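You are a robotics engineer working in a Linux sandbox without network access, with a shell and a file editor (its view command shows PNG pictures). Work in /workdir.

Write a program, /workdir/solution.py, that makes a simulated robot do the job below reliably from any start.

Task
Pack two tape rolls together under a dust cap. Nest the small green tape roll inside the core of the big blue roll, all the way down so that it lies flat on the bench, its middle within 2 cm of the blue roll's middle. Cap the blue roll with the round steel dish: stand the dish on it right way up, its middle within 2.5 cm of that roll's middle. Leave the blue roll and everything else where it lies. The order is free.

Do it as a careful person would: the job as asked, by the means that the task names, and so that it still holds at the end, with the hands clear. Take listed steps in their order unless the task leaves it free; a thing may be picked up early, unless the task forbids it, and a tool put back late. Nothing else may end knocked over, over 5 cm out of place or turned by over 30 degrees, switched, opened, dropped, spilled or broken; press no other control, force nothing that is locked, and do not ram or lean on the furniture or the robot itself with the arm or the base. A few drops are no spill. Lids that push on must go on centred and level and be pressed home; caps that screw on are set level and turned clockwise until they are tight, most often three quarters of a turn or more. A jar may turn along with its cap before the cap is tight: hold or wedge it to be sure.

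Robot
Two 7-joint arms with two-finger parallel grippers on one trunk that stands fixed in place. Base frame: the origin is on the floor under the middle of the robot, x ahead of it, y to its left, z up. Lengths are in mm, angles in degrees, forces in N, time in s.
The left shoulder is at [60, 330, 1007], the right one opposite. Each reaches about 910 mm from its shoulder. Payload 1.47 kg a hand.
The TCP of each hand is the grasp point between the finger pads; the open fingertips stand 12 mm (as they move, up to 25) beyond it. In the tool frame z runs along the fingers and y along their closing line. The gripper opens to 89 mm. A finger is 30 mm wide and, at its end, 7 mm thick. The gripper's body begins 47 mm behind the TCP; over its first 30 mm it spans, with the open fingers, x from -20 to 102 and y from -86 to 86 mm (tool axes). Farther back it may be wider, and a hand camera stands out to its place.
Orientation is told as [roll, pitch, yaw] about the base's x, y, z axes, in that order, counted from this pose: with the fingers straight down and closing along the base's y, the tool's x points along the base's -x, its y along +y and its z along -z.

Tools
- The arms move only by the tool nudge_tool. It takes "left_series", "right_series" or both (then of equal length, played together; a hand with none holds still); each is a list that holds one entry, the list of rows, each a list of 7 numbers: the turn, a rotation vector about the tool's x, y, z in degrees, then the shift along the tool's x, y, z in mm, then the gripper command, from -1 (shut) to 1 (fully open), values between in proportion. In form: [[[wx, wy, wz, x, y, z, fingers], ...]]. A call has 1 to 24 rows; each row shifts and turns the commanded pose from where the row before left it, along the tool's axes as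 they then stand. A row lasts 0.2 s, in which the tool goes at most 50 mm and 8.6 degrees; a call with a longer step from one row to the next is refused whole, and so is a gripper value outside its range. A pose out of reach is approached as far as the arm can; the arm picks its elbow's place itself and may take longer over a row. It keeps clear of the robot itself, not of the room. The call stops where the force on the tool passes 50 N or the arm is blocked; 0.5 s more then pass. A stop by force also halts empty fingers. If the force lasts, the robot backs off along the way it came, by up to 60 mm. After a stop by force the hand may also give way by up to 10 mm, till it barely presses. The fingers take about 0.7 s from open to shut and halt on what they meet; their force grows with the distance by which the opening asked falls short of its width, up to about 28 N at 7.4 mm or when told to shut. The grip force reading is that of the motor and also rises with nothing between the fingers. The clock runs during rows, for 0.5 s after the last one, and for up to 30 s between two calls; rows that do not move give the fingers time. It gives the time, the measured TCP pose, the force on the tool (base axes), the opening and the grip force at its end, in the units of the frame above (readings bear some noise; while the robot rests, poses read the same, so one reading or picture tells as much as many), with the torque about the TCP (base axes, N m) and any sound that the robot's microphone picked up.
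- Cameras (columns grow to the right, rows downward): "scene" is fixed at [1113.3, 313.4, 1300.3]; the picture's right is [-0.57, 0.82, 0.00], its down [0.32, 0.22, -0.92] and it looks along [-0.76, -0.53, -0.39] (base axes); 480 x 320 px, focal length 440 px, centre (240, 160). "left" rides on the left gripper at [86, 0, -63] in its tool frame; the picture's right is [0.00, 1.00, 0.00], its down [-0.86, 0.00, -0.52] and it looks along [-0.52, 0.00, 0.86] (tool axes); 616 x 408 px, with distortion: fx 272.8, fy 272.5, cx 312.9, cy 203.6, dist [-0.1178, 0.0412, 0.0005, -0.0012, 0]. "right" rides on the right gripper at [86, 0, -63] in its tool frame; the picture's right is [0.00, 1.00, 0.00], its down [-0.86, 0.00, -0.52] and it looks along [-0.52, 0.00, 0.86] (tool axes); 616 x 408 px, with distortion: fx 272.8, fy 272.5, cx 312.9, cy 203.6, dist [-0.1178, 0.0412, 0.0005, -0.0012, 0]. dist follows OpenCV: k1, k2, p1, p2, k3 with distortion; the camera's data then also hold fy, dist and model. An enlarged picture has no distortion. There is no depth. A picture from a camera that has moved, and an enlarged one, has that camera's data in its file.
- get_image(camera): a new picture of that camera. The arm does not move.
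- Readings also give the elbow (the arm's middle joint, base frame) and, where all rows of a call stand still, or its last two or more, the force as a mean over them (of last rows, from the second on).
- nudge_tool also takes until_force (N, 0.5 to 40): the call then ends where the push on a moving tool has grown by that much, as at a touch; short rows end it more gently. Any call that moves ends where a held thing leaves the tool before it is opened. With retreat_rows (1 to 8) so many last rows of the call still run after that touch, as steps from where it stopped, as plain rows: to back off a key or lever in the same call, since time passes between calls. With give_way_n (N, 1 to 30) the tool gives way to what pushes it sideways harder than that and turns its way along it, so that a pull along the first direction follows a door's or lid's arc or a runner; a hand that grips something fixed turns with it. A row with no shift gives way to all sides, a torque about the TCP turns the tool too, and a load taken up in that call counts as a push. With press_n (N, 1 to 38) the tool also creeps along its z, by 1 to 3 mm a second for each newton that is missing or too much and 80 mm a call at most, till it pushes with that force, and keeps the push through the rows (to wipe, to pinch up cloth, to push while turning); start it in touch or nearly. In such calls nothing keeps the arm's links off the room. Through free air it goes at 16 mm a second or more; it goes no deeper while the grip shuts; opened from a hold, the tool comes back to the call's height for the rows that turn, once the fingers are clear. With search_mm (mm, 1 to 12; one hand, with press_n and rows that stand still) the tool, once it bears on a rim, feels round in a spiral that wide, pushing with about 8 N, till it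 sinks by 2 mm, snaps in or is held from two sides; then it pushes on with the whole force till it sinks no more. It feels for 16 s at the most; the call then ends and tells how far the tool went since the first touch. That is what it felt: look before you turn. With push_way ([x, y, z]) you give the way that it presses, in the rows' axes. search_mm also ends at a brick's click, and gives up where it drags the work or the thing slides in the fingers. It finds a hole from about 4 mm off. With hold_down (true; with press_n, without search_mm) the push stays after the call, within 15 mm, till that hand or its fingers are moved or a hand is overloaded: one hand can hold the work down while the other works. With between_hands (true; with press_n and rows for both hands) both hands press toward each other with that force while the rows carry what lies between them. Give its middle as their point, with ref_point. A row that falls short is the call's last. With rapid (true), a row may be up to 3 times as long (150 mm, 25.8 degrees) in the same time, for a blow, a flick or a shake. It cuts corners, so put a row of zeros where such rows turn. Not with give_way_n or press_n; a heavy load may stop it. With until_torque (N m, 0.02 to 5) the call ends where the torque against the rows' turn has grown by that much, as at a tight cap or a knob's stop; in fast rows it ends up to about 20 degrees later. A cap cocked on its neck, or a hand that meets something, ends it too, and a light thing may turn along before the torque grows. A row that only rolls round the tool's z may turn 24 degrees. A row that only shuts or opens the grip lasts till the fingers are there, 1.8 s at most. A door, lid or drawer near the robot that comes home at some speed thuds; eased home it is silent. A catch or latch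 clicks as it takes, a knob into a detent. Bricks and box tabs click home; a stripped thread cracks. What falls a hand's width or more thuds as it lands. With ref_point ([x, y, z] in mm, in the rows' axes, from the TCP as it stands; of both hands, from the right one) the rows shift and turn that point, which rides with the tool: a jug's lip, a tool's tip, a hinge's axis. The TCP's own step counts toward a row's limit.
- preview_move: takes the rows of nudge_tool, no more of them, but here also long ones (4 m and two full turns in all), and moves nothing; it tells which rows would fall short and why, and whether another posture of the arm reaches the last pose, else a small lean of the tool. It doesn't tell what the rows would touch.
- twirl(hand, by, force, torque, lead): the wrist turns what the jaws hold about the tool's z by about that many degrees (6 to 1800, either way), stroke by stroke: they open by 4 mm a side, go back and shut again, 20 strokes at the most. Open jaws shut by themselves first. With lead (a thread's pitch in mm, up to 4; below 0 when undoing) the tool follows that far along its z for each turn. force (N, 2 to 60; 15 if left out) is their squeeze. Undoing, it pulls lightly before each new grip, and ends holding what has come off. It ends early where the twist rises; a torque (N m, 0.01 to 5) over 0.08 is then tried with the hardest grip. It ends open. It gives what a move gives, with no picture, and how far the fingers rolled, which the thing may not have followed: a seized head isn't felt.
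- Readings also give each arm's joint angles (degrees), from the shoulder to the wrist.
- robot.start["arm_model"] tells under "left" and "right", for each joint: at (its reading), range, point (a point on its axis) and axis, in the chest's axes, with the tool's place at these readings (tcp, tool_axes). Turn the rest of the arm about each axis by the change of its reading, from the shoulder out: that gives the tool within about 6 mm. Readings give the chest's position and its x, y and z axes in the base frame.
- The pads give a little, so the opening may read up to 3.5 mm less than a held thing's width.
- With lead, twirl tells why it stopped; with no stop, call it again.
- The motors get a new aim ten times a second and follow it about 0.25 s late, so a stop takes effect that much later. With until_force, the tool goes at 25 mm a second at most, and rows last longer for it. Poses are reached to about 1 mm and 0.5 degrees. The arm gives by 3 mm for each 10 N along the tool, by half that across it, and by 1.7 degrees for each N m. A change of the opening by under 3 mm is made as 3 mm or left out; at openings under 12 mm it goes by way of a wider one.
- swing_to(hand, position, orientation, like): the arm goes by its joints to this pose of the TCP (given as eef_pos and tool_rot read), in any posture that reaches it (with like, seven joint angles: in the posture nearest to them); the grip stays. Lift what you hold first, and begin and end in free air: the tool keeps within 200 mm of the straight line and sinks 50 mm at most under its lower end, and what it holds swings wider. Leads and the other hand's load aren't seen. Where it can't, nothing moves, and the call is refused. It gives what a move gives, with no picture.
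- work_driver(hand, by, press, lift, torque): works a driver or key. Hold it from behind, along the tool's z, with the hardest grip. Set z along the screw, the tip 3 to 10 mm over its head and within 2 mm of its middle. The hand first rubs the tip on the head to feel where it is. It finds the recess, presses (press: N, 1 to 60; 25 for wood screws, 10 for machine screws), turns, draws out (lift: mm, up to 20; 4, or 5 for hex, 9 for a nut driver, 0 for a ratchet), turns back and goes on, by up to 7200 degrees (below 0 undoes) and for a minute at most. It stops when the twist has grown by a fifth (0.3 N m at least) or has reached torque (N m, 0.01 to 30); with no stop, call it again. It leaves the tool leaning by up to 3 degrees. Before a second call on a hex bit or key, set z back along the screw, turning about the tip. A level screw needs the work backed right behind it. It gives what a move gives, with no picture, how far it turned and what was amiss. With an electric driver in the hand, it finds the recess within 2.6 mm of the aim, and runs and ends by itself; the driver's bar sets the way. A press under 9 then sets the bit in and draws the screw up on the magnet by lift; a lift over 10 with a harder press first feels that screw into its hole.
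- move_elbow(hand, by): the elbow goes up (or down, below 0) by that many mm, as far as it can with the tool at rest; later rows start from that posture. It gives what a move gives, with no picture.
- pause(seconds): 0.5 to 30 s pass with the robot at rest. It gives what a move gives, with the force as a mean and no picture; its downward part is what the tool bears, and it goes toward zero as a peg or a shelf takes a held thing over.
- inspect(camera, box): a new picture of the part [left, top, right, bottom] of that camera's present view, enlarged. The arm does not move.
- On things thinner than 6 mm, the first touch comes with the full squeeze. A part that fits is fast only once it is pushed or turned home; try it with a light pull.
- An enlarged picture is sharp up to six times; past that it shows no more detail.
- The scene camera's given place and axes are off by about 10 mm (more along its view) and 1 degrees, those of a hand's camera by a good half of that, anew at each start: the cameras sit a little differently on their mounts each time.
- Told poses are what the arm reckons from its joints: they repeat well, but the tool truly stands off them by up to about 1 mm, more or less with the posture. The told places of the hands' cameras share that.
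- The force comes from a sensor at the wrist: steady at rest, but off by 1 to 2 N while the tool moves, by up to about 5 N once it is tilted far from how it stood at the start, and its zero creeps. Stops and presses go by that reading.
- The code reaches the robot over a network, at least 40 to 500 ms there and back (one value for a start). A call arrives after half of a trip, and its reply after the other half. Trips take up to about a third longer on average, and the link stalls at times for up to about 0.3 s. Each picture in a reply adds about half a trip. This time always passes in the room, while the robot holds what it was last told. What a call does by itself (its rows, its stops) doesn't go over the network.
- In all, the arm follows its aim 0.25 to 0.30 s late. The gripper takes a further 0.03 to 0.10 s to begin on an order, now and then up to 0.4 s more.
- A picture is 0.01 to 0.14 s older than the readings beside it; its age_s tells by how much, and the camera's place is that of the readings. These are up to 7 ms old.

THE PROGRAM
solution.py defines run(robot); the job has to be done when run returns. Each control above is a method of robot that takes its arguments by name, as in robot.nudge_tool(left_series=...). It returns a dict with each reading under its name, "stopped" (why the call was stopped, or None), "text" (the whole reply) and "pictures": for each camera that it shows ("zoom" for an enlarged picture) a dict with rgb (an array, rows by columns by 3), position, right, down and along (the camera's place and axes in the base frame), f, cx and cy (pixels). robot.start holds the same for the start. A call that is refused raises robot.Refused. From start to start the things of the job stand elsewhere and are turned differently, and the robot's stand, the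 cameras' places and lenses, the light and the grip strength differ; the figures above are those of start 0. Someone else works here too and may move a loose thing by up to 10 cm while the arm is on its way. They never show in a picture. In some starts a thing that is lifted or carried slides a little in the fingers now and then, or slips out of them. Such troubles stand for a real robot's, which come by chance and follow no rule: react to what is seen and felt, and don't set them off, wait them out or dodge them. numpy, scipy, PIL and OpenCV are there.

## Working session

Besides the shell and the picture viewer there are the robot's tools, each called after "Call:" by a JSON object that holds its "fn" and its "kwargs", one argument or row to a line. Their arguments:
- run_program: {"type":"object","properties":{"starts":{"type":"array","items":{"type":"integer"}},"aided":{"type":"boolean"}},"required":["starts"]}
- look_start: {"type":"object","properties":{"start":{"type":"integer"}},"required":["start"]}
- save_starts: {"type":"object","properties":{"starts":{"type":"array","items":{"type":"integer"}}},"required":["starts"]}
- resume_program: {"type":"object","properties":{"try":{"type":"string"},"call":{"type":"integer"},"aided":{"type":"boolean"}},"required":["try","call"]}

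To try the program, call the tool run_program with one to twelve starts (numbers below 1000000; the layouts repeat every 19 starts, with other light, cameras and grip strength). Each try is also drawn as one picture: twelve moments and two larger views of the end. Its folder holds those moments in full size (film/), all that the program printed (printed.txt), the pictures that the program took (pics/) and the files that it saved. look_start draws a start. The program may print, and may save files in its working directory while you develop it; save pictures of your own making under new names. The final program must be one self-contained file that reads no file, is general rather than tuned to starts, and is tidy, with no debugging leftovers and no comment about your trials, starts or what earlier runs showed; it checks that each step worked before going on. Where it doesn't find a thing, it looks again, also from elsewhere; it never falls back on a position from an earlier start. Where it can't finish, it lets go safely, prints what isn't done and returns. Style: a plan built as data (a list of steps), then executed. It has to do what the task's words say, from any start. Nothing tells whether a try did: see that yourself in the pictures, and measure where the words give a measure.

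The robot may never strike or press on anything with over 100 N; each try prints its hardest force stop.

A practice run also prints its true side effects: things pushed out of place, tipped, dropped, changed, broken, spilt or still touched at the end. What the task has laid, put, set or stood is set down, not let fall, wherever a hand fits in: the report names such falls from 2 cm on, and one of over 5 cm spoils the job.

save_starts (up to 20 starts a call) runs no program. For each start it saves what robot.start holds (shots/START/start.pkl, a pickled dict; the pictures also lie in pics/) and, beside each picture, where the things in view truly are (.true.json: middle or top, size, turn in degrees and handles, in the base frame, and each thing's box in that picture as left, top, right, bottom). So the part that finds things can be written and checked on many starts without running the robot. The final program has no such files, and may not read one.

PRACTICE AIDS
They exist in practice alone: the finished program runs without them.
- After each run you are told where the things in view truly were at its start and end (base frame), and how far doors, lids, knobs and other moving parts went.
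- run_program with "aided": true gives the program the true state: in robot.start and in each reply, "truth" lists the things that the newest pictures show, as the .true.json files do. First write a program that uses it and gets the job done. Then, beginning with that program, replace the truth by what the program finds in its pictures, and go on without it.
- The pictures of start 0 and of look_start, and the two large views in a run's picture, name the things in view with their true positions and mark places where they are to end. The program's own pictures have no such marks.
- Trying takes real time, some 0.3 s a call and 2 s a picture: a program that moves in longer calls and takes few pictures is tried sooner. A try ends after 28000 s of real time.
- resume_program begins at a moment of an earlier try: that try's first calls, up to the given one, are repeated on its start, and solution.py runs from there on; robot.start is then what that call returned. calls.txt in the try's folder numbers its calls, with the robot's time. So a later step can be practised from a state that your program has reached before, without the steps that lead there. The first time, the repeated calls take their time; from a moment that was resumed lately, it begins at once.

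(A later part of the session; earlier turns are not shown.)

```bash
cd /workdir && cat src/c_rig.py src/d_world.py
```

```text
# ---------------------------------------------------------------- arms

class StepFailed(Exception):
    """A step did not have the result that it should."""


class Arm:
    """An arm's kinematics, to tell ahead of a move what it reaches and in which posture."""

    def __init__(self, start, hand):
        model = start["arm_model"][hand]
        chest = Pose(np.array(start["chest position"]), np.array(start["chest axes"]).T)
        self.side = SIDES[hand]
        self.reference = np.array(model["at"])
        self.limits = np.array(model["range"])
        self.pivots = chest.to_base(model["point"])
        self.axes = np.array([unit(chest.axes @ axis) for axis in model["axis"]])
        self.tool = Pose(chest.to_base(model["tcp"]), chest.axes @ np.array(model["tool_axes"]).T)
        self.shoulder = self.pivots[0]

    def _forward(self, joints):
        turns = Rotation.from_rotvec(self.axes * np.radians(joints - self.reference)[:, None]).as_matrix()
        link, pivots, axes = Pose(np.zeros(3), np.eye(3)), [], []
        for pivot, axis, joint_turn in zip(self.pivots, self.axes, turns):
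            pivots.append(link.to_base(pivot))
            axes.append(link.axes @ axis)
            link = Pose(link.to_base(pivot - joint_turn @ pivot), link.axes @ joint_turn)
        return Pose(link.to_base(self.tool.position), link.axes @ self.tool.axes), np.array(pivots), np.array(axes)

    def bearing(self, point):
        return math.degrees(math.atan2(point[1] - self.shoulder[1], point[0] - self.shoulder[0]))

    def posture(self, pose):
        """Elbow-up joint angles for the pose and a cost for how awkward they are; None if out of easy reach."""
        inward = -self.side * self.bearing(pose.position)
        wrist_turn = self.side * math.degrees(math.atan2(-pose.axes[0, 1], pose.axes[1, 1]))
        joints = np.array([inward, 20.0, 0.0, 90.0, 0.0, 70.0, (inward + wrist_turn) % 360.0 - 180.0])
        used, lever = [0, 1, 3, 4, 5, 6], 200.0
        for _ in range(25):
            reached, pivots, axes = self._forward(joints)
            error = np.append(pose.position - reached.position,
                              lever * Rotation.from_matrix(pose.axes @ reached.axes.T).as_rotvec())
            if norm(error) < 0.5:
                break
            jacobian = np.hstack([np.cross(axes, reached.position - pivots), lever * axes]).T[:, used]
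            change = np.linalg.solve(jacobian.T @ jacobian + 25.0 * np.eye(6), jacobian.T @ error)
            joints[used] += np.clip(np.degrees(change), -20.0, 20.0)
        else:
            return None
        stretch = norm(pivots[5] - self.shoulder)
        margin = np.minimum(joints - self.limits[:, 0], self.limits[:, 1] - joints).min()
        if not 210.0 < stretch < 636.0 or margin < 10.0:
            return None
        return joints, max(stretch - 610.0, 0.0) / 8.0 + max(300.0 - stretch, 0.0) / 15.0

    def within_reach(self, pose):
        """The pose, drawn back toward the shoulder as far as needed."""
        back = unit((self.shoulder - pose.position) * (1.0, 1.0, 0.0))
        for distance in [*range(0, 400, 20), -40, -80]:
            if self.posture(pose.shifted(distance * back)):
                return pose.shifted(distance * back)
        raise StepFailed("no posture reaches the place")


def rows_between(start, goal, fingers, shares):
    """Rows for nudge_tool that lead straight from start to goal; shares tell how far along each one ends."""
    whole_turn = Rotation.from_matrix(start.axes.T @ goal.axes).as_rotvec()
    rows = []
    for before, after in zip([0.0, *shares], shares):
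        axes = start.axes @ Rotation.from_rotvec(whole_turn * before).as_matrix()
        shift = axes.T @ (goal.position - start.position) * (after - before)
        rows.append([*np.degrees(whole_turn * (after - before)).tolist(), *shift.tolist(), fingers])
    return rows


def pose_gap(first, second):
    """Distance and angle between two poses."""
    return (norm(first.position - second.position),
            math.degrees(Rotation.from_matrix(first.axes.T @ second.axes).magnitude()))


class Rig:
    """The robot's controls, in terms of poses."""

    MAX_ROWS = 24

    def __init__(self, robot):
        self.robot = robot
        self.state = robot.start
        self.arms = {hand: Arm(robot.start, hand) for hand in HANDS}
        self.asked_opening = {hand: self.opening(hand) for hand in HANDS}
        self.mount_error = {hand: np.zeros(3) for hand in HANDS}
        self.calibration_shots = {hand: [] for hand in HANDS}

    def tool(self, hand):
        axes = Rotation.from_euler("xyz", self.state[f"{hand}_tool_rot"], degrees=True).as_matrix() @ TOOL_DOWN
        return Pose(np.array(self.state[f"{hand}_eef_pos"], float), axes)

    def opening(self, hand):
        return self.state[f"{hand}_opening"]

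    def _call(self, control, **arguments):
        try:
            return getattr(self.robot, control)(**arguments)
        except self.robot.Refused as refusal:
            raise StepFailed(f"{control} was refused: {refusal}") from refusal

    def _finger_command(self, hand):
        return float(np.clip(2.0 * self.asked_opening[hand] / FULL_OPENING - 1.0, -1.0, 1.0))

    def _play(self, hand, rows, **options):
        for first in range(0, len(rows), self.MAX_ROWS):
            self.state = self._call("nudge_tool", **{f"{hand}_series": [rows[first:first + self.MAX_ROWS]]}, **options)
            if self.state["stopped"]:
                break
        return self.state["stopped"]

    def move(self, hand, goal, speed=220.0, opening=None):
        """A straight move with a soft start and end."""
        if opening is not None:
            self.asked_opening[hand] = opening
        for _ in range(2):
            distance, angle = pose_gap(self.tool(hand), goal)
            count = max(math.ceil(1.5 * max(distance / (0.2 * speed), angle / 8.0)), 2)
            time = np.linspace(0.0, 1.0, count + 1)[1:]
            stopped = self._play(hand, rows_between(self.tool(hand), goal, self._finger_command(hand),
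                                                    time * time * (3.0 - 2.0 * time)))
            if stopped:
                raise StepFailed(f"the move was stopped: {stopped}")
            distance, angle = pose_gap(self.tool(hand), goal)
            if distance < 2.5 and angle < 1.5:
                return
        if distance > 8.0 or angle > 4.0:
            raise StepFailed(f"the {hand} hand fell short by {distance:.0f} mm and {angle:.0f} degrees")

    def feel(self, hand, shift, force=3.5):
        """Shifts the hand slowly until it meets something; tells whether it did."""
        tool, shares = self.tool(hand), np.linspace(0.0, 1.0, math.ceil(norm(shift) / 4.0) + 1)[1:]
        rows = rows_between(tool, tool.shifted(shift), self._finger_command(hand), shares)
        return bool(self._play(hand, rows, until_force=force))

    def set_fingers(self, hand, opening):
        self.asked_opening[hand] = opening
        self._play(hand, [[0.0] * 6 + [self._finger_command(hand)]] * 2)

    def swing(self, hand, goal):
        """A long move through free air that ends in the elbow-up posture."""
        goal = self.arms[hand].within_reach(goal)
        joints = self.arms[hand].posture(goal)[0]
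        if np.abs(joints - self.state[f"{hand}_joint angles"]).max() < 3.0:
            return
        orientation = Rotation.from_matrix(goal.axes @ TOOL_DOWN).as_euler("xyz", degrees=True)
        try:
            self.state = self._call("swing_to", hand=hand, position=goal.position.tolist(),
                                    orientation=orientation.tolist(), like=joints.tolist())
        except StepFailed:
            self.move(hand, goal)
        if self.state["stopped"] or pose_gap(self.tool(hand), goal)[0] > 15.0:
            raise StepFailed(f"the {hand} hand did not get through: {self.state['stopped']}")

    def pause(self):
        self.state = self._call("pause", seconds=0.5)

    def view_of(self, hand, picture, calibrate=False):
        """The view of a hand's picture; the first few with free fingertips also calibrate its camera."""
        tool, shots = self.tool(hand), self.calibration_shots[hand]
        if calibrate and len(shots) < 3:
            shots.append((View(picture), tool, self.opening(hand)))
            self.mount_error[hand] = camera_mount_error(shots)
        return View(picture, tool.axes @ self.mount_error[hand])

    def look(self, camera, calibrate=False):
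        picture = self._call("get_image", camera=camera)["pictures"][camera]
        return self.view_of(camera, picture, calibrate) if camera in HANDS else View(picture)


# ---------------------------------------------------------------- what is known of the bench

NEAR = 330.0
PLACED = 14.0


@dataclass
class World:
    """The bench's height and the latest sighting of each thing."""
    bench: float = None
    bench_touched: bool = False
    green_inside: bool = False
    things: dict = field(default_factory=dict)
    overviews: list = field(default_factory=list)
    barred_grips: list = field(default_factory=list)

    @property
    def blue_top(self):
        return self.bench + BLUE.height

    def note(self, thing):
        """Keeps the sighting, unless one from nearer by agrees with it."""
        known = self.things.get(thing.kind)
        if known is None or thing.distance < known.distance or thing.shift_from(known) > 0.035 * thing.distance:
            self.things[thing.kind] = thing

    def take_overview(self, views, kinds):
        """Looks for the things in these views and returns those that it did not find."""
        self.overviews += views
        if self.bench is None:
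            self.gauge_bench(views)
        if self.bench is None:
            return kinds
        missing = []
        for kind in kinds:
            found = [thing for view in views if (thing := self.find(view, kind))]
            if not found and kind is BLUE and self.blue_is_covered():
                found = [thing for view in views if (thing := self.find_blue_under(view))]
            if found:
                self.note(max(found, key=lambda thing: thing.support - thing.distance / 600.0))
            elif not (kind is GREEN and self.green_inside):
                missing.append(kind)
            if found and kind is GREEN and BLUE not in missing and min(thing.distance for thing in found) < NEAR:
                self.green_inside = self.nested()
        return missing

    def note_others(self, view, but):
        for kind in (BLUE, GREEN, DISH):
            thing = kind is not but and self.find(view, kind, tilts=())
            if thing and thing.support > 0.7:
                self.note(thing)

    def gauge_bench(self, views):
        """A roll's size in a picture tells its distance, and so the height of the bench under it."""
        estimates = []
        for view, kind in itertools.product(views, (BLUE, GREEN)):
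            heights = view.position[2] - np.geomspace(200.0, 600.0, 8) if self.bench is None else [self.bench + kind.height]
            for seed in [seed for height in heights for seed in level_seeds(view, kind, height, 1)]:
                thing = fit_thing(view, seed)
                if thing.support > 0.8 and (self.bench is None or abs(thing.foot[2] - self.bench) < 15.0):
                    estimates.append((norm(thing.top - view.position) ** 2 / kind.radius, thing.foot[2]))
                    break
        if estimates and not self.bench_touched:
            self.set_bench(min(estimates)[1])

    def find(self, view, kind, tilts=(18.0, 40.0)):
        """The thing as it lies in this view, or None. It counts as level unless a near view plainly says otherwise."""
        known = [self.things[kind]] if kind in self.things else []
        floors = (self.bench,) if kind is BLUE else (self.bench, self.blue_top)
        seeds = [levelled(thing) for thing in known]
        seeds += [seed for floor in floors for seed in level_seeds(view, kind, floor + kind.height, 2)]
        best = self._best_fit(view, seeds, LEVEL)
        if tilts and kind is not BLUE and (best is None or best.support < 0.7):
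            near = [seed for seed in known + seeds if norm(seed.top - view.position) < NEAR]
            near += [tilted for seed in near[-4:] for tilted in tilted_seeds(seed, tilts)]
            best = self._best_fit(view, near, FREE, self._can_rest, least=best.support + 0.1 if best else 0.45) or best
        return best and self._seated(view, best)

    def find_held(self, view, kind):
        """The thing as it hangs in the fingers, near where it should; or None."""
        expected = self.things[kind]
        seeds = [expected, replace(expected, top=expected.top - 6.0 * UP), *tilted_seeds(expected, (12.0, 25.0))]
        best = self._best_fit(view, seeds, FREE, lambda thing: thing.shift_from(expected) < 0.8 * kind.radius,
                              least=0.3, enough=0.55)
        return levelled(best) if best and best.tilt < 4.0 else best

    def _best_fit(self, view, seeds, freedom, plausible=bool, least=0.45, enough=0.75):
        best = None
        for seed in seeds:
            thing = fit_thing(view, seed, freedom)
            if thing.support > least and -20.0 < thing.foot[2] - self.bench < 80.0 and plausible(thing):
                best, least = thing, thing.support
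                if least > enough:
                    break
        return best

    def _can_rest(self, thing):
        """Whether the thing can lie tilted like that. A rim fits its picture in two ways, and this tells them apart."""
        if thing.tilt > 45.0:
            return False
        if not self._overlaps_blue(thing, thing.kind.radius):
            return thing.support > 0.65
        away = (thing.middle - self.things[BLUE].middle)[:2]
        return thing.kind is GREEN or thing.tilt < 5.0 or unit(away) @ unit(thing.axis[:2]) > 0.6

    def _overlaps_blue(self, thing, reach=0.0):
        return thing.kind is not BLUE and BLUE in self.things and thing.offset_from(self.things[BLUE]) < BLUE.radius + reach

    def _seated(self, view, thing):
        """Sets a thing on the surface that it lies on; the farther off it is, the more along the line of sight."""
        level = thing.tilt < 5.0
        if level:
            thing = levelled(thing)
        on_blue = self._overlaps_blue(thing) and thing.lowest > self.bench + BLUE.height / 2.0
        gap = (self.blue_top if on_blue else self.bench) - thing.lowest
        if abs(gap) > (4.0 if level else 12.0) + 0.035 * thing.distance:
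            return thing
        sight = unit(thing.top - view.position)
        along = gap * sight[2] / (sight[2] ** 2 + (60.0 / thing.distance) ** 2)
        return replace(thing, top=thing.top + np.append(along * sight[:2], gap))

    def find_blue_under(self, view):
        """The blue roll by its outer contour alone, which is all that shows from under the dish; or None."""
        known = replace(self.things[BLUE], kind=replace(BLUE, core=0.0))
        seeds = [known] + [replace(seed, top=seed.top + BLUE.height * UP)
                           for seed in level_seeds(view, known.kind, known.foot[2])]
        best = self._best_fit(view, seeds, SLIDE, least=0.2, enough=0.3)
        return best and replace(best, kind=BLUE)

    def set_bench(self, height):
        for thing in self.things.values():
            thing.top = thing.top + (height - self.bench) * UP
        self.bench = height

    def goal_of(self, kind, spot=None):
        """Where the thing's foot is to stand: on that spot of the bench, or else in or on the blue roll."""
        if spot is not None:
            return np.append(spot[:2], self.bench)
        return self.things[BLUE].foot if kind is GREEN else self.things[BLUE].top

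    def lies_flat(self, thing, floor):
        return thing.tilt < 7.0 and abs(thing.foot[2] - floor) < 7.0

    def nested(self):
        green, blue = self.things.get(GREEN), self.things.get(BLUE)
        return bool(green and blue) and self.lies_flat(green, self.bench) and green.offset_from(blue) < PLACED

    def blue_is_covered(self):
        dish, blue = self.things.get(DISH), self.things.get(BLUE)
        return bool(dish and blue) and dish.offset_from(blue) < DISH.radius + BLUE.core

    def capped(self):
        dish, blue = self.things.get(DISH), self.things.get(BLUE)
        return bool(dish and blue) and self.lies_flat(dish, self.blue_top) and dish.offset_from(blue) < PLACED

    def cluttered(self, spots, views, own=None):
        """The share of these spots on the bench that no view shows as bare wood (or as the roll that is meant)."""
        points = np.column_stack([spots[:, :2], np.full(len(spots), self.bench)])
        bare = np.zeros(len(points), bool)
        for view in views:
            ideal = view.project(points)
            free = view.wood | (view.scores[own.colour] > -0.02) if own and own.core else view.wood
            bare |= (view.sample(free, view.to_pixels(ideal)) > 0.5) & (np.abs(ideal).max(axis=1) < 1.5 * view.focal)
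        return 1.0 - bare.mean()

    def free_spots(self, thing):
        """Spots of bare wood with room for the thing, those that make the shortest way to the blue roll first."""
        radius, blue = thing.kind.radius + 25.0, self.things[BLUE]
        disc = np.vstack([share * radius * circle(24) for share in (0.3, 0.65, 1.0)])
        others = [other for other in self.things.values() if other.kind is not thing.kind]
        spots = [np.append(blue.top[:2] + reach * way, self.bench) for reach in (170.0, 230.0, 300.0) for way in circle(24)]
        spots = [spot for spot in spots if all(norm((spot - other.top)[:2]) > radius + other.kind.radius for other in others)
                 and self.cluttered(spot[:2] + disc, self.overviews) < 0.02]
        return sorted(spots, key=lambda spot: norm(spot - thing.foot) + 1.5 * norm(spot - blue.foot))

    def clearance(self, points, ignore):
        """How far the points keep from the bench and from the things, but for the one to ignore."""
        least = points[:, 2].min() - self.bench
        for kind, thing in self.things.items():
            if kind is not ignore:
                local = Pose(thing.foot, upright_to(thing.axis)).from_base(points)
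                radii = np.hypot(local[:, 0], local[:, 1])
                least = min(least, np.max([radii - kind.radius, kind.core - radii, local[:, 2] - kind.height], axis=0).min())
        return least


# ---------------------------------------------------------------- grips

@dataclass(frozen=True)
class Pinch:
    """How a thing is pinched by its wall, one finger inside and one outside."""
    radius: float            # where the fingertips meet, from the thing's axis
    height: float            # and over its foot
    lean: float              # the fingers lean as the wall does, so that the thing hangs level
    pitches: tuple           # how far they may be tipped along the wall, for reach
    approach_opening: float
    held_opening: tuple      # the least and the most that a sound grip reads
    release_opening: float
    back_off: float          # the way along the fingers that takes them clear of the thing
    carry_height: float      # of its foot over the bench
    off_centre: float        # how far off the blue roll's middle it goes, to leave room for the outer finger
    tolerance: float         # how well it is aimed before it is lowered


PINCHES = {
    GREEN: Pinch(radius=20.5, height=8.0, lean=0.0, pitches=(0.0, -6.0, 6.0, -12.0, 12.0),
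                 approach_opening=34.0, held_opening=(17.0, 24.5), release_opening=25.8,
                 back_off=27.0, carry_height=37.0, off_centre=5.0, tolerance=1.2),
    DISH: Pinch(radius=61.5, height=13.0, lean=20.0, pitches=(0.0,),
                approach_opening=28.0, held_opening=(1.5, 14.0), release_opening=24.0,
                back_off=44.0, carry_height=44.0, off_centre=0.0, tolerance=5.0),
}
SET_DOWN_FORCE = 4.5


def is_nesting(kind, spot):
    return kind is GREEN and spot is None


def frame_of(thing):
    return Pose(thing.foot, upright_to(thing.axis))


def tool_on(frame, grip):
    return Pose(frame.to_base(grip.position), frame.axes @ grip.axes)


def grip_of(tool, thing):
    frame = frame_of(thing)
    return Pose(frame.from_base(tool.position), frame.axes.T @ tool.axes)


def thing_in(tool, grip, kind):
    """The thing that the tool holds with that grip."""
    axes = tool.axes @ grip.axes.T
    return Thing(kind, tool.position - axes @ (grip.position - kind.height * UP), axes[:, 2])


def backed_off(tool, kind):
    """The pose drawn back along the fingers until they are just clear of the thing that they grip."""
    return tool.shifted(-PINCHES[kind].back_off * tool.axes[:, 2])


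def leaned_over(tool, inward, drop):
    """The pose in which the green roll's far edge hangs lower by the drop, while the outer finger's rib does not."""
    opening, room_to_open = np.mean(PINCHES[GREEN].held_opening), 1.5
    rib_end = tool.to_base([0.0, 0.0, tip_reach(opening) - RIB_START]) - (opening / 2.0 + RIB_THICKNESS) * inward
    lean = Rotation.from_rotvec(drop / (2.0 * GREEN.radius + RIB_THICKNESS) * np.cross(UP, inward)).as_matrix()
    return tool_on(Pose(rib_end + room_to_open * inward, lean), tool.shifted(-rib_end))


def spun(grip, heading):
    """The same grip, taken from another side of the round thing."""
    return tool_on(Pose(np.zeros(3), turn("z", heading)), grip)


def grips_for(kind):
    """The ways to hold a thing, each as (cost, the tool's pose in the thing's frame), best first."""
    pinch, grips = PINCHES[kind], []
    for pitch, side in itertools.product(pinch.pitches, (1.0, -1.0)):
        axes = turn("y", pitch) @ turn("x", -side * pinch.lean) @ TOOL_DOWN
        height = pinch.height + FINGER_HALF_WIDTH * abs(axes[0, 2])
        tips = np.array([axes[0, 2] * (kind.height - height) / 2.0, side * pinch.radius, height])
        grips.append((abs(pitch) / 2.0, Pose(tips - tip_reach(np.mean(pinch.held_opening)) * axes[:, 2], axes)))
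    return grips


def finger_points(opening, profile):
    """Points on both fingers (tool frame), for a profile of (half width, way out from the pad, way back from the tip)."""
    return np.array([(edge * half_width, side * (opening / 2.0 + out), tip_reach(opening) - back)
                     for half_width, out, back in profile for side in (1.0, -1.0) for edge in (-1.0, 0.0, 1.0)])


def fingertips(opening):
    """The ends of the fingers and of the ribs on their backs."""
    return finger_points(opening, ((FINGER_HALF_WIDTH, 0.0, 0.0), (FINGER_HALF_WIDTH, FINGER_THICKNESS, 0.0),
                                   (FINGER_HALF_WIDTH / 2.0, RIB_THICKNESS, RIB_START)))


def knuckles(opening):
    return finger_points(opening, ((FINGER_HALF_WIDTH, 16.0, 39.0), (FINGER_HALF_WIDTH, 28.0, 42.0)))


def lowest(tool, opening):
    return float(tool.to_base(fingertips(opening))[:, 2].min())


def hand_body(opening):
    """Points on the parts of the hand behind its fingertips that could meet something first (tool frame)."""
    housing = [(x, side * y, -47.0) for side in (1.0, -1.0)
               for x, y in ((-20.0, opening / 2.0 + 42.0), (20.0, opening / 2.0 + 42.0), (60.0, 25.0), (102.0, 25.0))]
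    return np.vstack([knuckles(opening), housing])


@dataclass
class Grasp:
    """A way to bring a thing somewhere: the tool's pose in its frame, and the turn to give it on the way."""
    cost: float
    grip: Pose
    spin: float


def choose_grasp(arm, world, kind, spot=None, views=()):
    """The cheapest grasp with which that arm takes the thing and brings it to its goal; or None."""
    thing, goal, pinch = world.things[kind], world.goal_of(kind, spot), PINCHES[kind]
    opening = pinch.approach_opening

    def rated(tool, *further_poses):
        """The cost of these poses and the wrist's angle in the first; None if the hand has no room or reach."""
        if world.clearance(tool.to_base(hand_body(opening)), kind) < 6.0:
            return None
        postures = list(itertools.takewhile(bool, map(arm.posture, (*further_poses, tool))))
        if len(postures) <= len(further_poses):
            return None
        wrist = postures[-1][0][6]
        reaching_over = 30.0 * max(-tool.axes[0, 2], 0.0) + 3.0 * max(tool.axes[0, 0], 0.0)
        return max(cost for _, cost in postures) + abs(wrist + 120.0) / 90.0 + reaching_over, wrist

    def placing_poses(grip):
        inward = -unit(grip.position * (1.0, 1.0, 0.0))
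        tool = grip.shifted(goal + pinch.off_centre * inward)
        poses = [tool, tool.shifted((world.bench + pinch.carry_height - goal[2]) * UP)]
        if is_nesting(kind, spot):
            drop = BLUE.height - RIB_START - pinch.height + 2.0
            poses.append(backed_off(leaned_over(tool.shifted(drop * UP), inward, drop), kind))
        return poses

    def clutter(tool):
        spots = tool.to_base(np.vstack([fingertips(opening + 2.0), fingertips(opening + 14.0), knuckles(opening)]))
        spots = spots[np.hypot(*(spots - thing.middle)[:, :2].T) > kind.radius]
        return 8.0 * world.cluttered(spots, views, kind) if views and len(spots) else 0.0

    best = None
    for grip_cost, grip in grips_for(kind):
        if best and best.cost <= grip_cost:
            break
        picks, places = [], []
        for heading in range(0, 360, 15):
            tool = tool_on(frame_of(thing), spun(grip, heading))
            fresh = all(max(pose_gap(tool, other)) > 25.0 for other in world.barred_grips)
            if fresh and world.clearance(tool.to_base(fingertips(opening)), kind) > 1.5:
                if rating := rated(tool, tool.shifted(pinch.carry_height * UP)):
                    picks.append((heading, rating[0] + clutter(tool), rating[1]))
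            if rating := rated(*placing_poses(spun(grip, heading))):
                places.append((heading, *rating))
        for (first, pick_cost, pick_wrist), (last, place_cost, place_wrist) in itertools.product(picks, places):
            spin = (last - first + 180.0) % 360.0 - 180.0
            cost = grip_cost + pick_cost + place_cost + abs(spin) / 60.0
            if max(abs(spin), abs(pick_wrist - place_wrist)) < 100.0 and (best is None or cost < best.cost):
                best = Grasp(cost, spun(grip, first), spin)
    return best
```

```bash
cd /workdir && cat src/e_job.py
```

```text
# ---------------------------------------------------------------- the job's state

LOOK_HEIGHT = 130.0
HOVER_GAP = 12.0
MAX_PLANS = 24
MAX_FRUITLESS_PLANS = 6
PARKING = {hand: Pose(np.array([380.0, side * 480.0, 1130.0]), turn("z", side * 55.0) @ TOOL_DOWN)
           for hand, side in SIDES.items()}
LOOKOUTS = [(hand, Pose(np.array([x, side * y, 1130.0]), turn("z", side * heading) @ TOOL_DOWN))
            for x, y, heading in ((470.0, 90.0, 5.0), (470.0, 400.0, 40.0), (570.0, 250.0, 20.0))
            for hand, side in SIDES.items()]


@dataclass
class Transfer:
    """One hand brings one thing to a spot on the bench or, with no spot, to the blue roll."""
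    hand: str
    kind: Kind
    spot: np.ndarray = None
    grasp: Grasp = None
    taken_at: Pose = None

    @property
    def pinch(self):
        return PINCHES[self.kind]


class Job:
    """What the steps share: the robot, what is known of the bench, and the transfer under way."""

    def __init__(self, robot):
        self.rig = Rig(robot)
        self.world = World()
        self.transfer = None

    def grip_pose(self, transfer):
        return tool_on(frame_of(self.world.things[transfer.kind]), transfer.grasp.grip)

    def inward(self, transfer):
        """The level direction from the fingers to the middle of the thing that they hold."""
        return unit((self.world.things[transfer.kind].middle - self.rig.tool(transfer.hand).position) * (1.0, 1.0, 0.0))

    def aim(self, transfer):
        return self.world.goal_of(transfer.kind, transfer.spot) + transfer.pinch.off_centre * self.inward(transfer)

    def gap(self, transfer):
        """How high the held thing hangs over its goal."""
        return self.world.things[transfer.kind].lowest - self.world.goal_of(transfer.kind, transfer.spot)[2]

    def holds(self, transfer):
        least, most = transfer.pinch.held_opening
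        return self.rig.asked_opening[transfer.hand] == 0.0 and least < self.rig.opening(transfer.hand) < most

    def check_hold(self, transfer):
        if not self.holds(transfer):
            raise StepFailed(f"the {transfer.kind.name} is not held")

    def sight(self, view, kind):
        """Finds the thing in a close view and notes its place; returns how far it lies from the last one."""
        before, thing = self.world.things.get(kind), self.world.find(view, kind)
        if thing is None:
            raise StepFailed(f"the {kind.name} does not show where it should")
        self.world.things[kind] = thing
        return thing.shift_from(before)

    def sight_blue(self, view, over):
        """Notes the blue roll's place if the view shows it under that other thing; tells whether it does."""
        blue = self.world.find_blue_under(view) if over is DISH else self.world.find(view, BLUE)
        if blue:
            self.world.things[BLUE] = blue
        return bool(blue)


# ---------------------------------------------------------------- steps

def other_hand(hand):
    return HANDS[1 - HANDS.index(hand)]


def park(job, hand):
    job.rig.swing(hand, PARKING[hand])


def look_out(job, hand, lookout):
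    park(job, other_hand(hand))
    job.rig.swing(hand, lookout)
    return job.rig.look(hand, calibrate=True)


def survey(job, thorough):
    """Looks from one place after another until everything has been seen; if thorough, from all of them."""
    job.world.overviews = []
    views = [job.rig.look(camera, calibrate=True) for camera in (*HANDS, "scene")]
    further_views = (look_out(job, hand, lookout) for hand, lookout in LOOKOUTS)
    missing = job.world.take_overview(views + list(further_views) if thorough else views, [DISH, BLUE, GREEN])
    while missing:
        view = next(further_views, None)
        if view is None:
            raise StepFailed("not found: " + ", ".join(kind.name for kind in missing))
        missing = job.world.take_overview([view], missing)


def make_room(job, transfer):
    job.transfer = transfer
    park(job, other_hand(transfer.hand))


def settle_grasp(job, transfer, views=()):
    world, hand, kind = job.world, transfer.hand, transfer.kind
    transfer.grasp = choose_grasp(job.rig.arms[hand], world, kind, transfer.spot, views)
    if transfer.grasp is None:
        raise StepFailed(f"the {hand} hand has no grasp on the {kind.name}")


def approach(job, transfer):
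    """Looks down on the thing, and settles on a grasp that keeps the fingers off whatever lies beside it."""
    rig, world, hand, kind = job.rig, job.world, transfer.hand, transfer.kind
    settle_grasp(job, transfer)
    rig.swing(hand, job.grip_pose(transfer).shifted(LOOK_HEIGHT * UP))
    rig.set_fingers(hand, transfer.pinch.approach_opening)
    view = rig.look(hand, calibrate=True)
    world.gauge_bench([view])
    job.sight(view, kind)
    world.note_others(view, kind)
    settle_grasp(job, transfer, [view, *world.overviews])


def hover(job, transfer):
    """Brings the fingertips just over the thing, and corrects until a look finds it right under them."""
    rig, hand, kind = job.rig, transfer.hand, transfer.kind
    for tolerance in (2.5, 3.5, 5.0):
        rig.move(hand, backed_off(job.grip_pose(transfer), kind))
        moved = job.sight(rig.look(hand), kind)
        if moved < tolerance:
            return
        if moved > 15.0:
            break
    raise StepFailed(f"the {kind.name} has been moved")


def descend(job, transfer):
    """Feels down to the grip. Beside the green roll, a light touch of the bench gives its exact height."""
    rig, world, hand, kind = job.rig, job.world, transfer.hand, transfer.kind
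    grip = job.grip_pose(transfer)
    if kind is GREEN and not world.bench_touched and world.lies_flat(world.things[kind], world.bench):
        beyond = lowest(grip, rig.opening(hand)) - world.bench + 7.0
        touched = rig.feel(hand, grip.position - beyond * UP - rig.tool(hand).position)
        height = lowest(rig.tool(hand), rig.opening(hand))
        blocked = not touched or height > world.bench + 7.0
        if not blocked:
            world.set_bench(height)
            world.bench_touched = True
            rig.move(hand, job.grip_pose(transfer), speed=60.0)
    else:
        rig.feel(hand, grip.position - rig.tool(hand).position)
        blocked = pose_gap(rig.tool(hand), grip)[0] > 6.0
    if blocked:
        world.barred_grips.append(grip)
        raise StepFailed(f"the fingers did not get down beside the {kind.name}")
    if job.sight(rig.look(hand), kind) > 7.0:
        raise StepFailed(f"the {kind.name} is not between the fingers")


def close(job, transfer):
    job.rig.set_fingers(transfer.hand, 0.0)
    transfer.taken_at = job.rig.tool(transfer.hand)
    job.check_hold(transfer)


def carry_to(job, transfer, foot, spin=0.0, speed=150.0):
    """Brings the held thing, upright, with its foot to that point; then checks how it hangs."""
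    rig, world, hand, kind = job.rig, job.world, transfer.hand, transfer.kind
    grip = grip_of(rig.tool(hand), world.things[kind])
    rig.move(hand, tool_on(Pose(foot, turn("z", spin)), grip), speed)
    job.check_hold(transfer)
    world.things[kind] = thing_in(rig.tool(hand), grip, kind)
    view = rig.look(hand)
    world.things[kind] = world.find_held(view, kind) or world.things[kind]
    return view


def carry_level(job, transfer):
    """The height for the held thing's foot on its way: low, but over whatever is known to stand there."""
    world, kind = job.world, transfer.kind
    start, goal = world.things[kind].foot, world.goal_of(kind, transfer.spot)
    way = np.linspace(start[:2], goal[:2], 30)
    tops = [other.highest for other in world.things.values()
            if other.kind is not kind and np.hypot(*(way - other.top[:2]).T).min() < kind.radius + other.kind.radius + 8.0]
    return max([world.bench + transfer.pinch.carry_height, *(top + HOVER_GAP for top in tops)])


def lift(job, transfer):
    foot = job.world.things[transfer.kind].foot
    carry_to(job, transfer, np.append(foot[:2], carry_level(job, transfer)), speed=100.0)


def carry(job, transfer):
    """Carries the thing until it is about to pass over its goal's edge."""
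    world, kind = job.world, transfer.kind
    foot, goal = world.things[kind].foot, world.goal_of(kind, transfer.spot)
    way = (goal - foot)[:2]
    short = min(norm(way), kind.radius + BLUE.radius + 10.0)
    stop = np.append(goal[:2] - short * way / max(norm(way), 1e-6), carry_level(job, transfer))
    view = carry_to(job, transfer, stop, transfer.grasp.spin)
    if transfer.spot is None:
        world.things[BLUE] = world.find(view, BLUE) or world.things[BLUE]


def align(job, transfer):
    """Centres the held thing over its goal, going by pictures that show both."""
    world, kind = job.world, transfer.kind
    for _ in range(6):
        view = carry_to(job, transfer, np.append(job.aim(transfer)[:2], carry_level(job, transfer)), speed=100.0)
        if transfer.spot is not None:
            return
        if not job.sight_blue(view, kind):
            raise StepFailed("the blue roll does not show where it should")
        held = world.things[kind]
        if norm((held.foot - job.aim(transfer))[:2]) < transfer.pinch.tolerance and held.tilt < 5.0:
            return
    raise StepFailed(f"the {kind.name} could not be centred over the blue roll")


def sink(job, transfer, way):
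    """Feels down with the held thing; tells whether it met something, and how far its foot is from its goal."""
    rig, world, hand, kind = job.rig, job.world, transfer.hand, transfer.kind
    grip = grip_of(rig.tool(hand), world.things[kind])
    touched = rig.feel(hand, -way * UP, SET_DOWN_FORCE)
    job.check_hold(transfer)
    world.things[kind] = thing_in(rig.tool(hand), grip, kind)
    if transfer.spot is None and job.sight_blue(rig.look(hand), kind):
        if world.things[kind].offset_from(world.things[BLUE]) > PLACED:
            raise StepFailed("the blue roll has been moved")
    return touched, job.gap(transfer)


def lower(job, transfer):
    """Feels down until the thing stands."""
    touched, gap = sink(job, transfer, job.gap(transfer) + 12.0)
    if not touched or gap > 6.0:
        raise StepFailed(f"the {transfer.kind.name} did not come down where it should")


def insert(job, transfer):
    """Lowers the roll into the core as far as the outer finger fits: its rib would jam between the two rolls."""
    rig, hand = job.rig, transfer.hand
    deepest = job.world.blue_top - RIB_START + 1.0
    _, gap = sink(job, transfer, lowest(rig.tool(hand), rig.opening(hand)) - deepest)
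    if gap > 14.0:
        raise StepFailed("the green roll did not go into the core")


def tip_down(job, transfer):
    """Leans the hand over until the roll's far edge stands on the bench."""
    rig, hand = job.rig, transfer.hand
    rig.move(hand, leaned_over(rig.tool(hand), job.inward(transfer), max(job.gap(transfer) + 1.0, 0.0)), speed=20.0)
    job.check_hold(transfer)


def release(job, transfer):
    """Opens the fingers, if they are shut, and draws them out along their own line."""
    rig, hand, kind = job.rig, transfer.hand, transfer.kind
    if rig.asked_opening[hand] == 0.0:
        rig.set_fingers(hand, transfer.pinch.release_opening)
    if lowest(rig.tool(hand), rig.opening(hand)) < job.world.blue_top + DISH.height + HOVER_GAP:
        rig.move(hand, backed_off(rig.tool(hand), kind), speed=100.0)


def confirm(job, transfer):
    world, kind = job.world, transfer.kind
    view = job.rig.look(transfer.hand)
    job.sight(view, kind)
    if transfer.spot is None:
        job.sight_blue(view, kind)
        if kind is GREEN:
            world.green_inside = world.nested()
        if not (world.green_inside if kind is GREEN else world.capped()):
            raise StepFailed(f"the {kind.name} does not lie as it should")


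def rise(job, transfer):
    rig, hand = job.rig, transfer.hand
    job.transfer = None
    way = job.world.bench + LOOK_HEIGHT + 20.0 - lowest(rig.tool(hand), rig.opening(hand))
    if way > 0.0:
        rig.move(hand, rig.arms[hand].within_reach(rig.tool(hand).shifted(way * UP)))


def let_go(job):
    """After a failure: sets down what the hand holds, where it was taken if it can, and lifts the hand clear."""
    rig, transfer = job.rig, job.transfer
    if transfer is None:
        return
    hand = transfer.hand
    with suppress(StepFailed):
        rig.pause()
    if job.holds(transfer):
        level = transfer.taken_at.position[2] + transfer.pinch.carry_height
        with suppress(StepFailed):
            rig.move(hand, rig.tool(hand).shifted(max(level - rig.tool(hand).position[2], 0.0) * UP), speed=100.0)
            rig.move(hand, transfer.taken_at.shifted(transfer.pinch.carry_height * UP), speed=150.0)
        with suppress(StepFailed):
            rig.feel(hand, (job.world.bench - lowest(rig.tool(hand), rig.opening(hand))) * UP, SET_DOWN_FORCE)
    for action in (release, rise):
        with suppress(StepFailed):
            action(job, transfer)


# ---------------------------------------------------------------- the plan

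@dataclass
class Step:
    action: Callable
    transfer: Transfer


BRINGING = (make_room, approach, hover, descend, close, lift, carry, align)
NESTING = (insert, tip_down)
STANDING = (lower,)
LEAVING = (release, confirm, rise)


def steps_of(transfer):
    setting_down = NESTING if is_nesting(transfer.kind, transfer.spot) else STANDING
    return [Step(action, transfer) for action in BRINGING + setting_down + LEAVING]


def foresee(world, kind, spot=None):
    """The bench as it will be once the thing stands on that spot or at the blue roll."""
    return replace(world, things={**world.things, kind: Thing(kind, world.goal_of(kind, spot) + kind.height * UP)})


def best_transfer(arms, world, kind, spot=None):
    """The transfer with the hand that does it best; None if neither can."""
    grasps = {hand: grasp for hand in HANDS if (grasp := choose_grasp(arms[hand], world, kind, spot))}
    return Transfer(min(grasps, key=lambda hand: grasps[hand].cost), kind, spot) if grasps else None


def transfer_aside(arms, world, kind):
    """A transfer to a bare spot of the bench from which a hand can go on to the blue roll."""
    for spot in world.free_spots(world.things[kind])[:8]:
        transfer = best_transfer(arms, world, kind, spot)
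        if transfer and best_transfer(arms, foresee(world, kind, spot), kind):
            return transfer
    raise StepFailed(f"no hand can bring the {kind.name} to the blue roll")


def steps_to_blue(arms, world, kind):
    """The steps that bring a thing to the blue roll, by way of the bench where no hand reaches both."""
    if transfer := best_transfer(arms, world, kind):
        return steps_of(transfer)
    aside = transfer_aside(arms, world, kind)
    return steps_of(aside) + steps_to_blue(arms, foresee(world, kind, aside.spot), kind)


def make_plan(arms, world):
    """The steps that finish the job, going by what was last seen."""
    plan = []
    if not world.green_inside:
        if world.blue_is_covered():
            aside = transfer_aside(arms, world, DISH)
            plan += steps_of(aside)
            world = foresee(world, DISH, aside.spot)
        plan += steps_to_blue(arms, world, GREEN)
        world = foresee(world, GREEN)
    if not world.capped():
        plan += steps_to_blue(arms, world, DISH)
    return plan


def run(robot):
    job, fruitless = Job(robot), 0
    for _ in range(MAX_PLANS):
        try:
            survey(job, thorough=fruitless >= 2)
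            for step in make_plan(job.rig.arms, job.world):
                step.action(job, step.transfer)
            break
        except StepFailed as failure:
            print(f"Setback: {failure}.")
            fruitless = 0 if job.transfer and job.transfer.taken_at else fruitless + 1
            let_go(job)
        if fruitless > MAX_FRUITLESS_PLANS:
            break
    for hand in HANDS:
        with suppress(StepFailed):
            park(job, hand)
    if not job.world.green_inside:
        print("Not done: the green roll is not nested in the blue roll.")
    if not job.world.capped():
        print("Not done: the dish does not cap the blue roll.")
```

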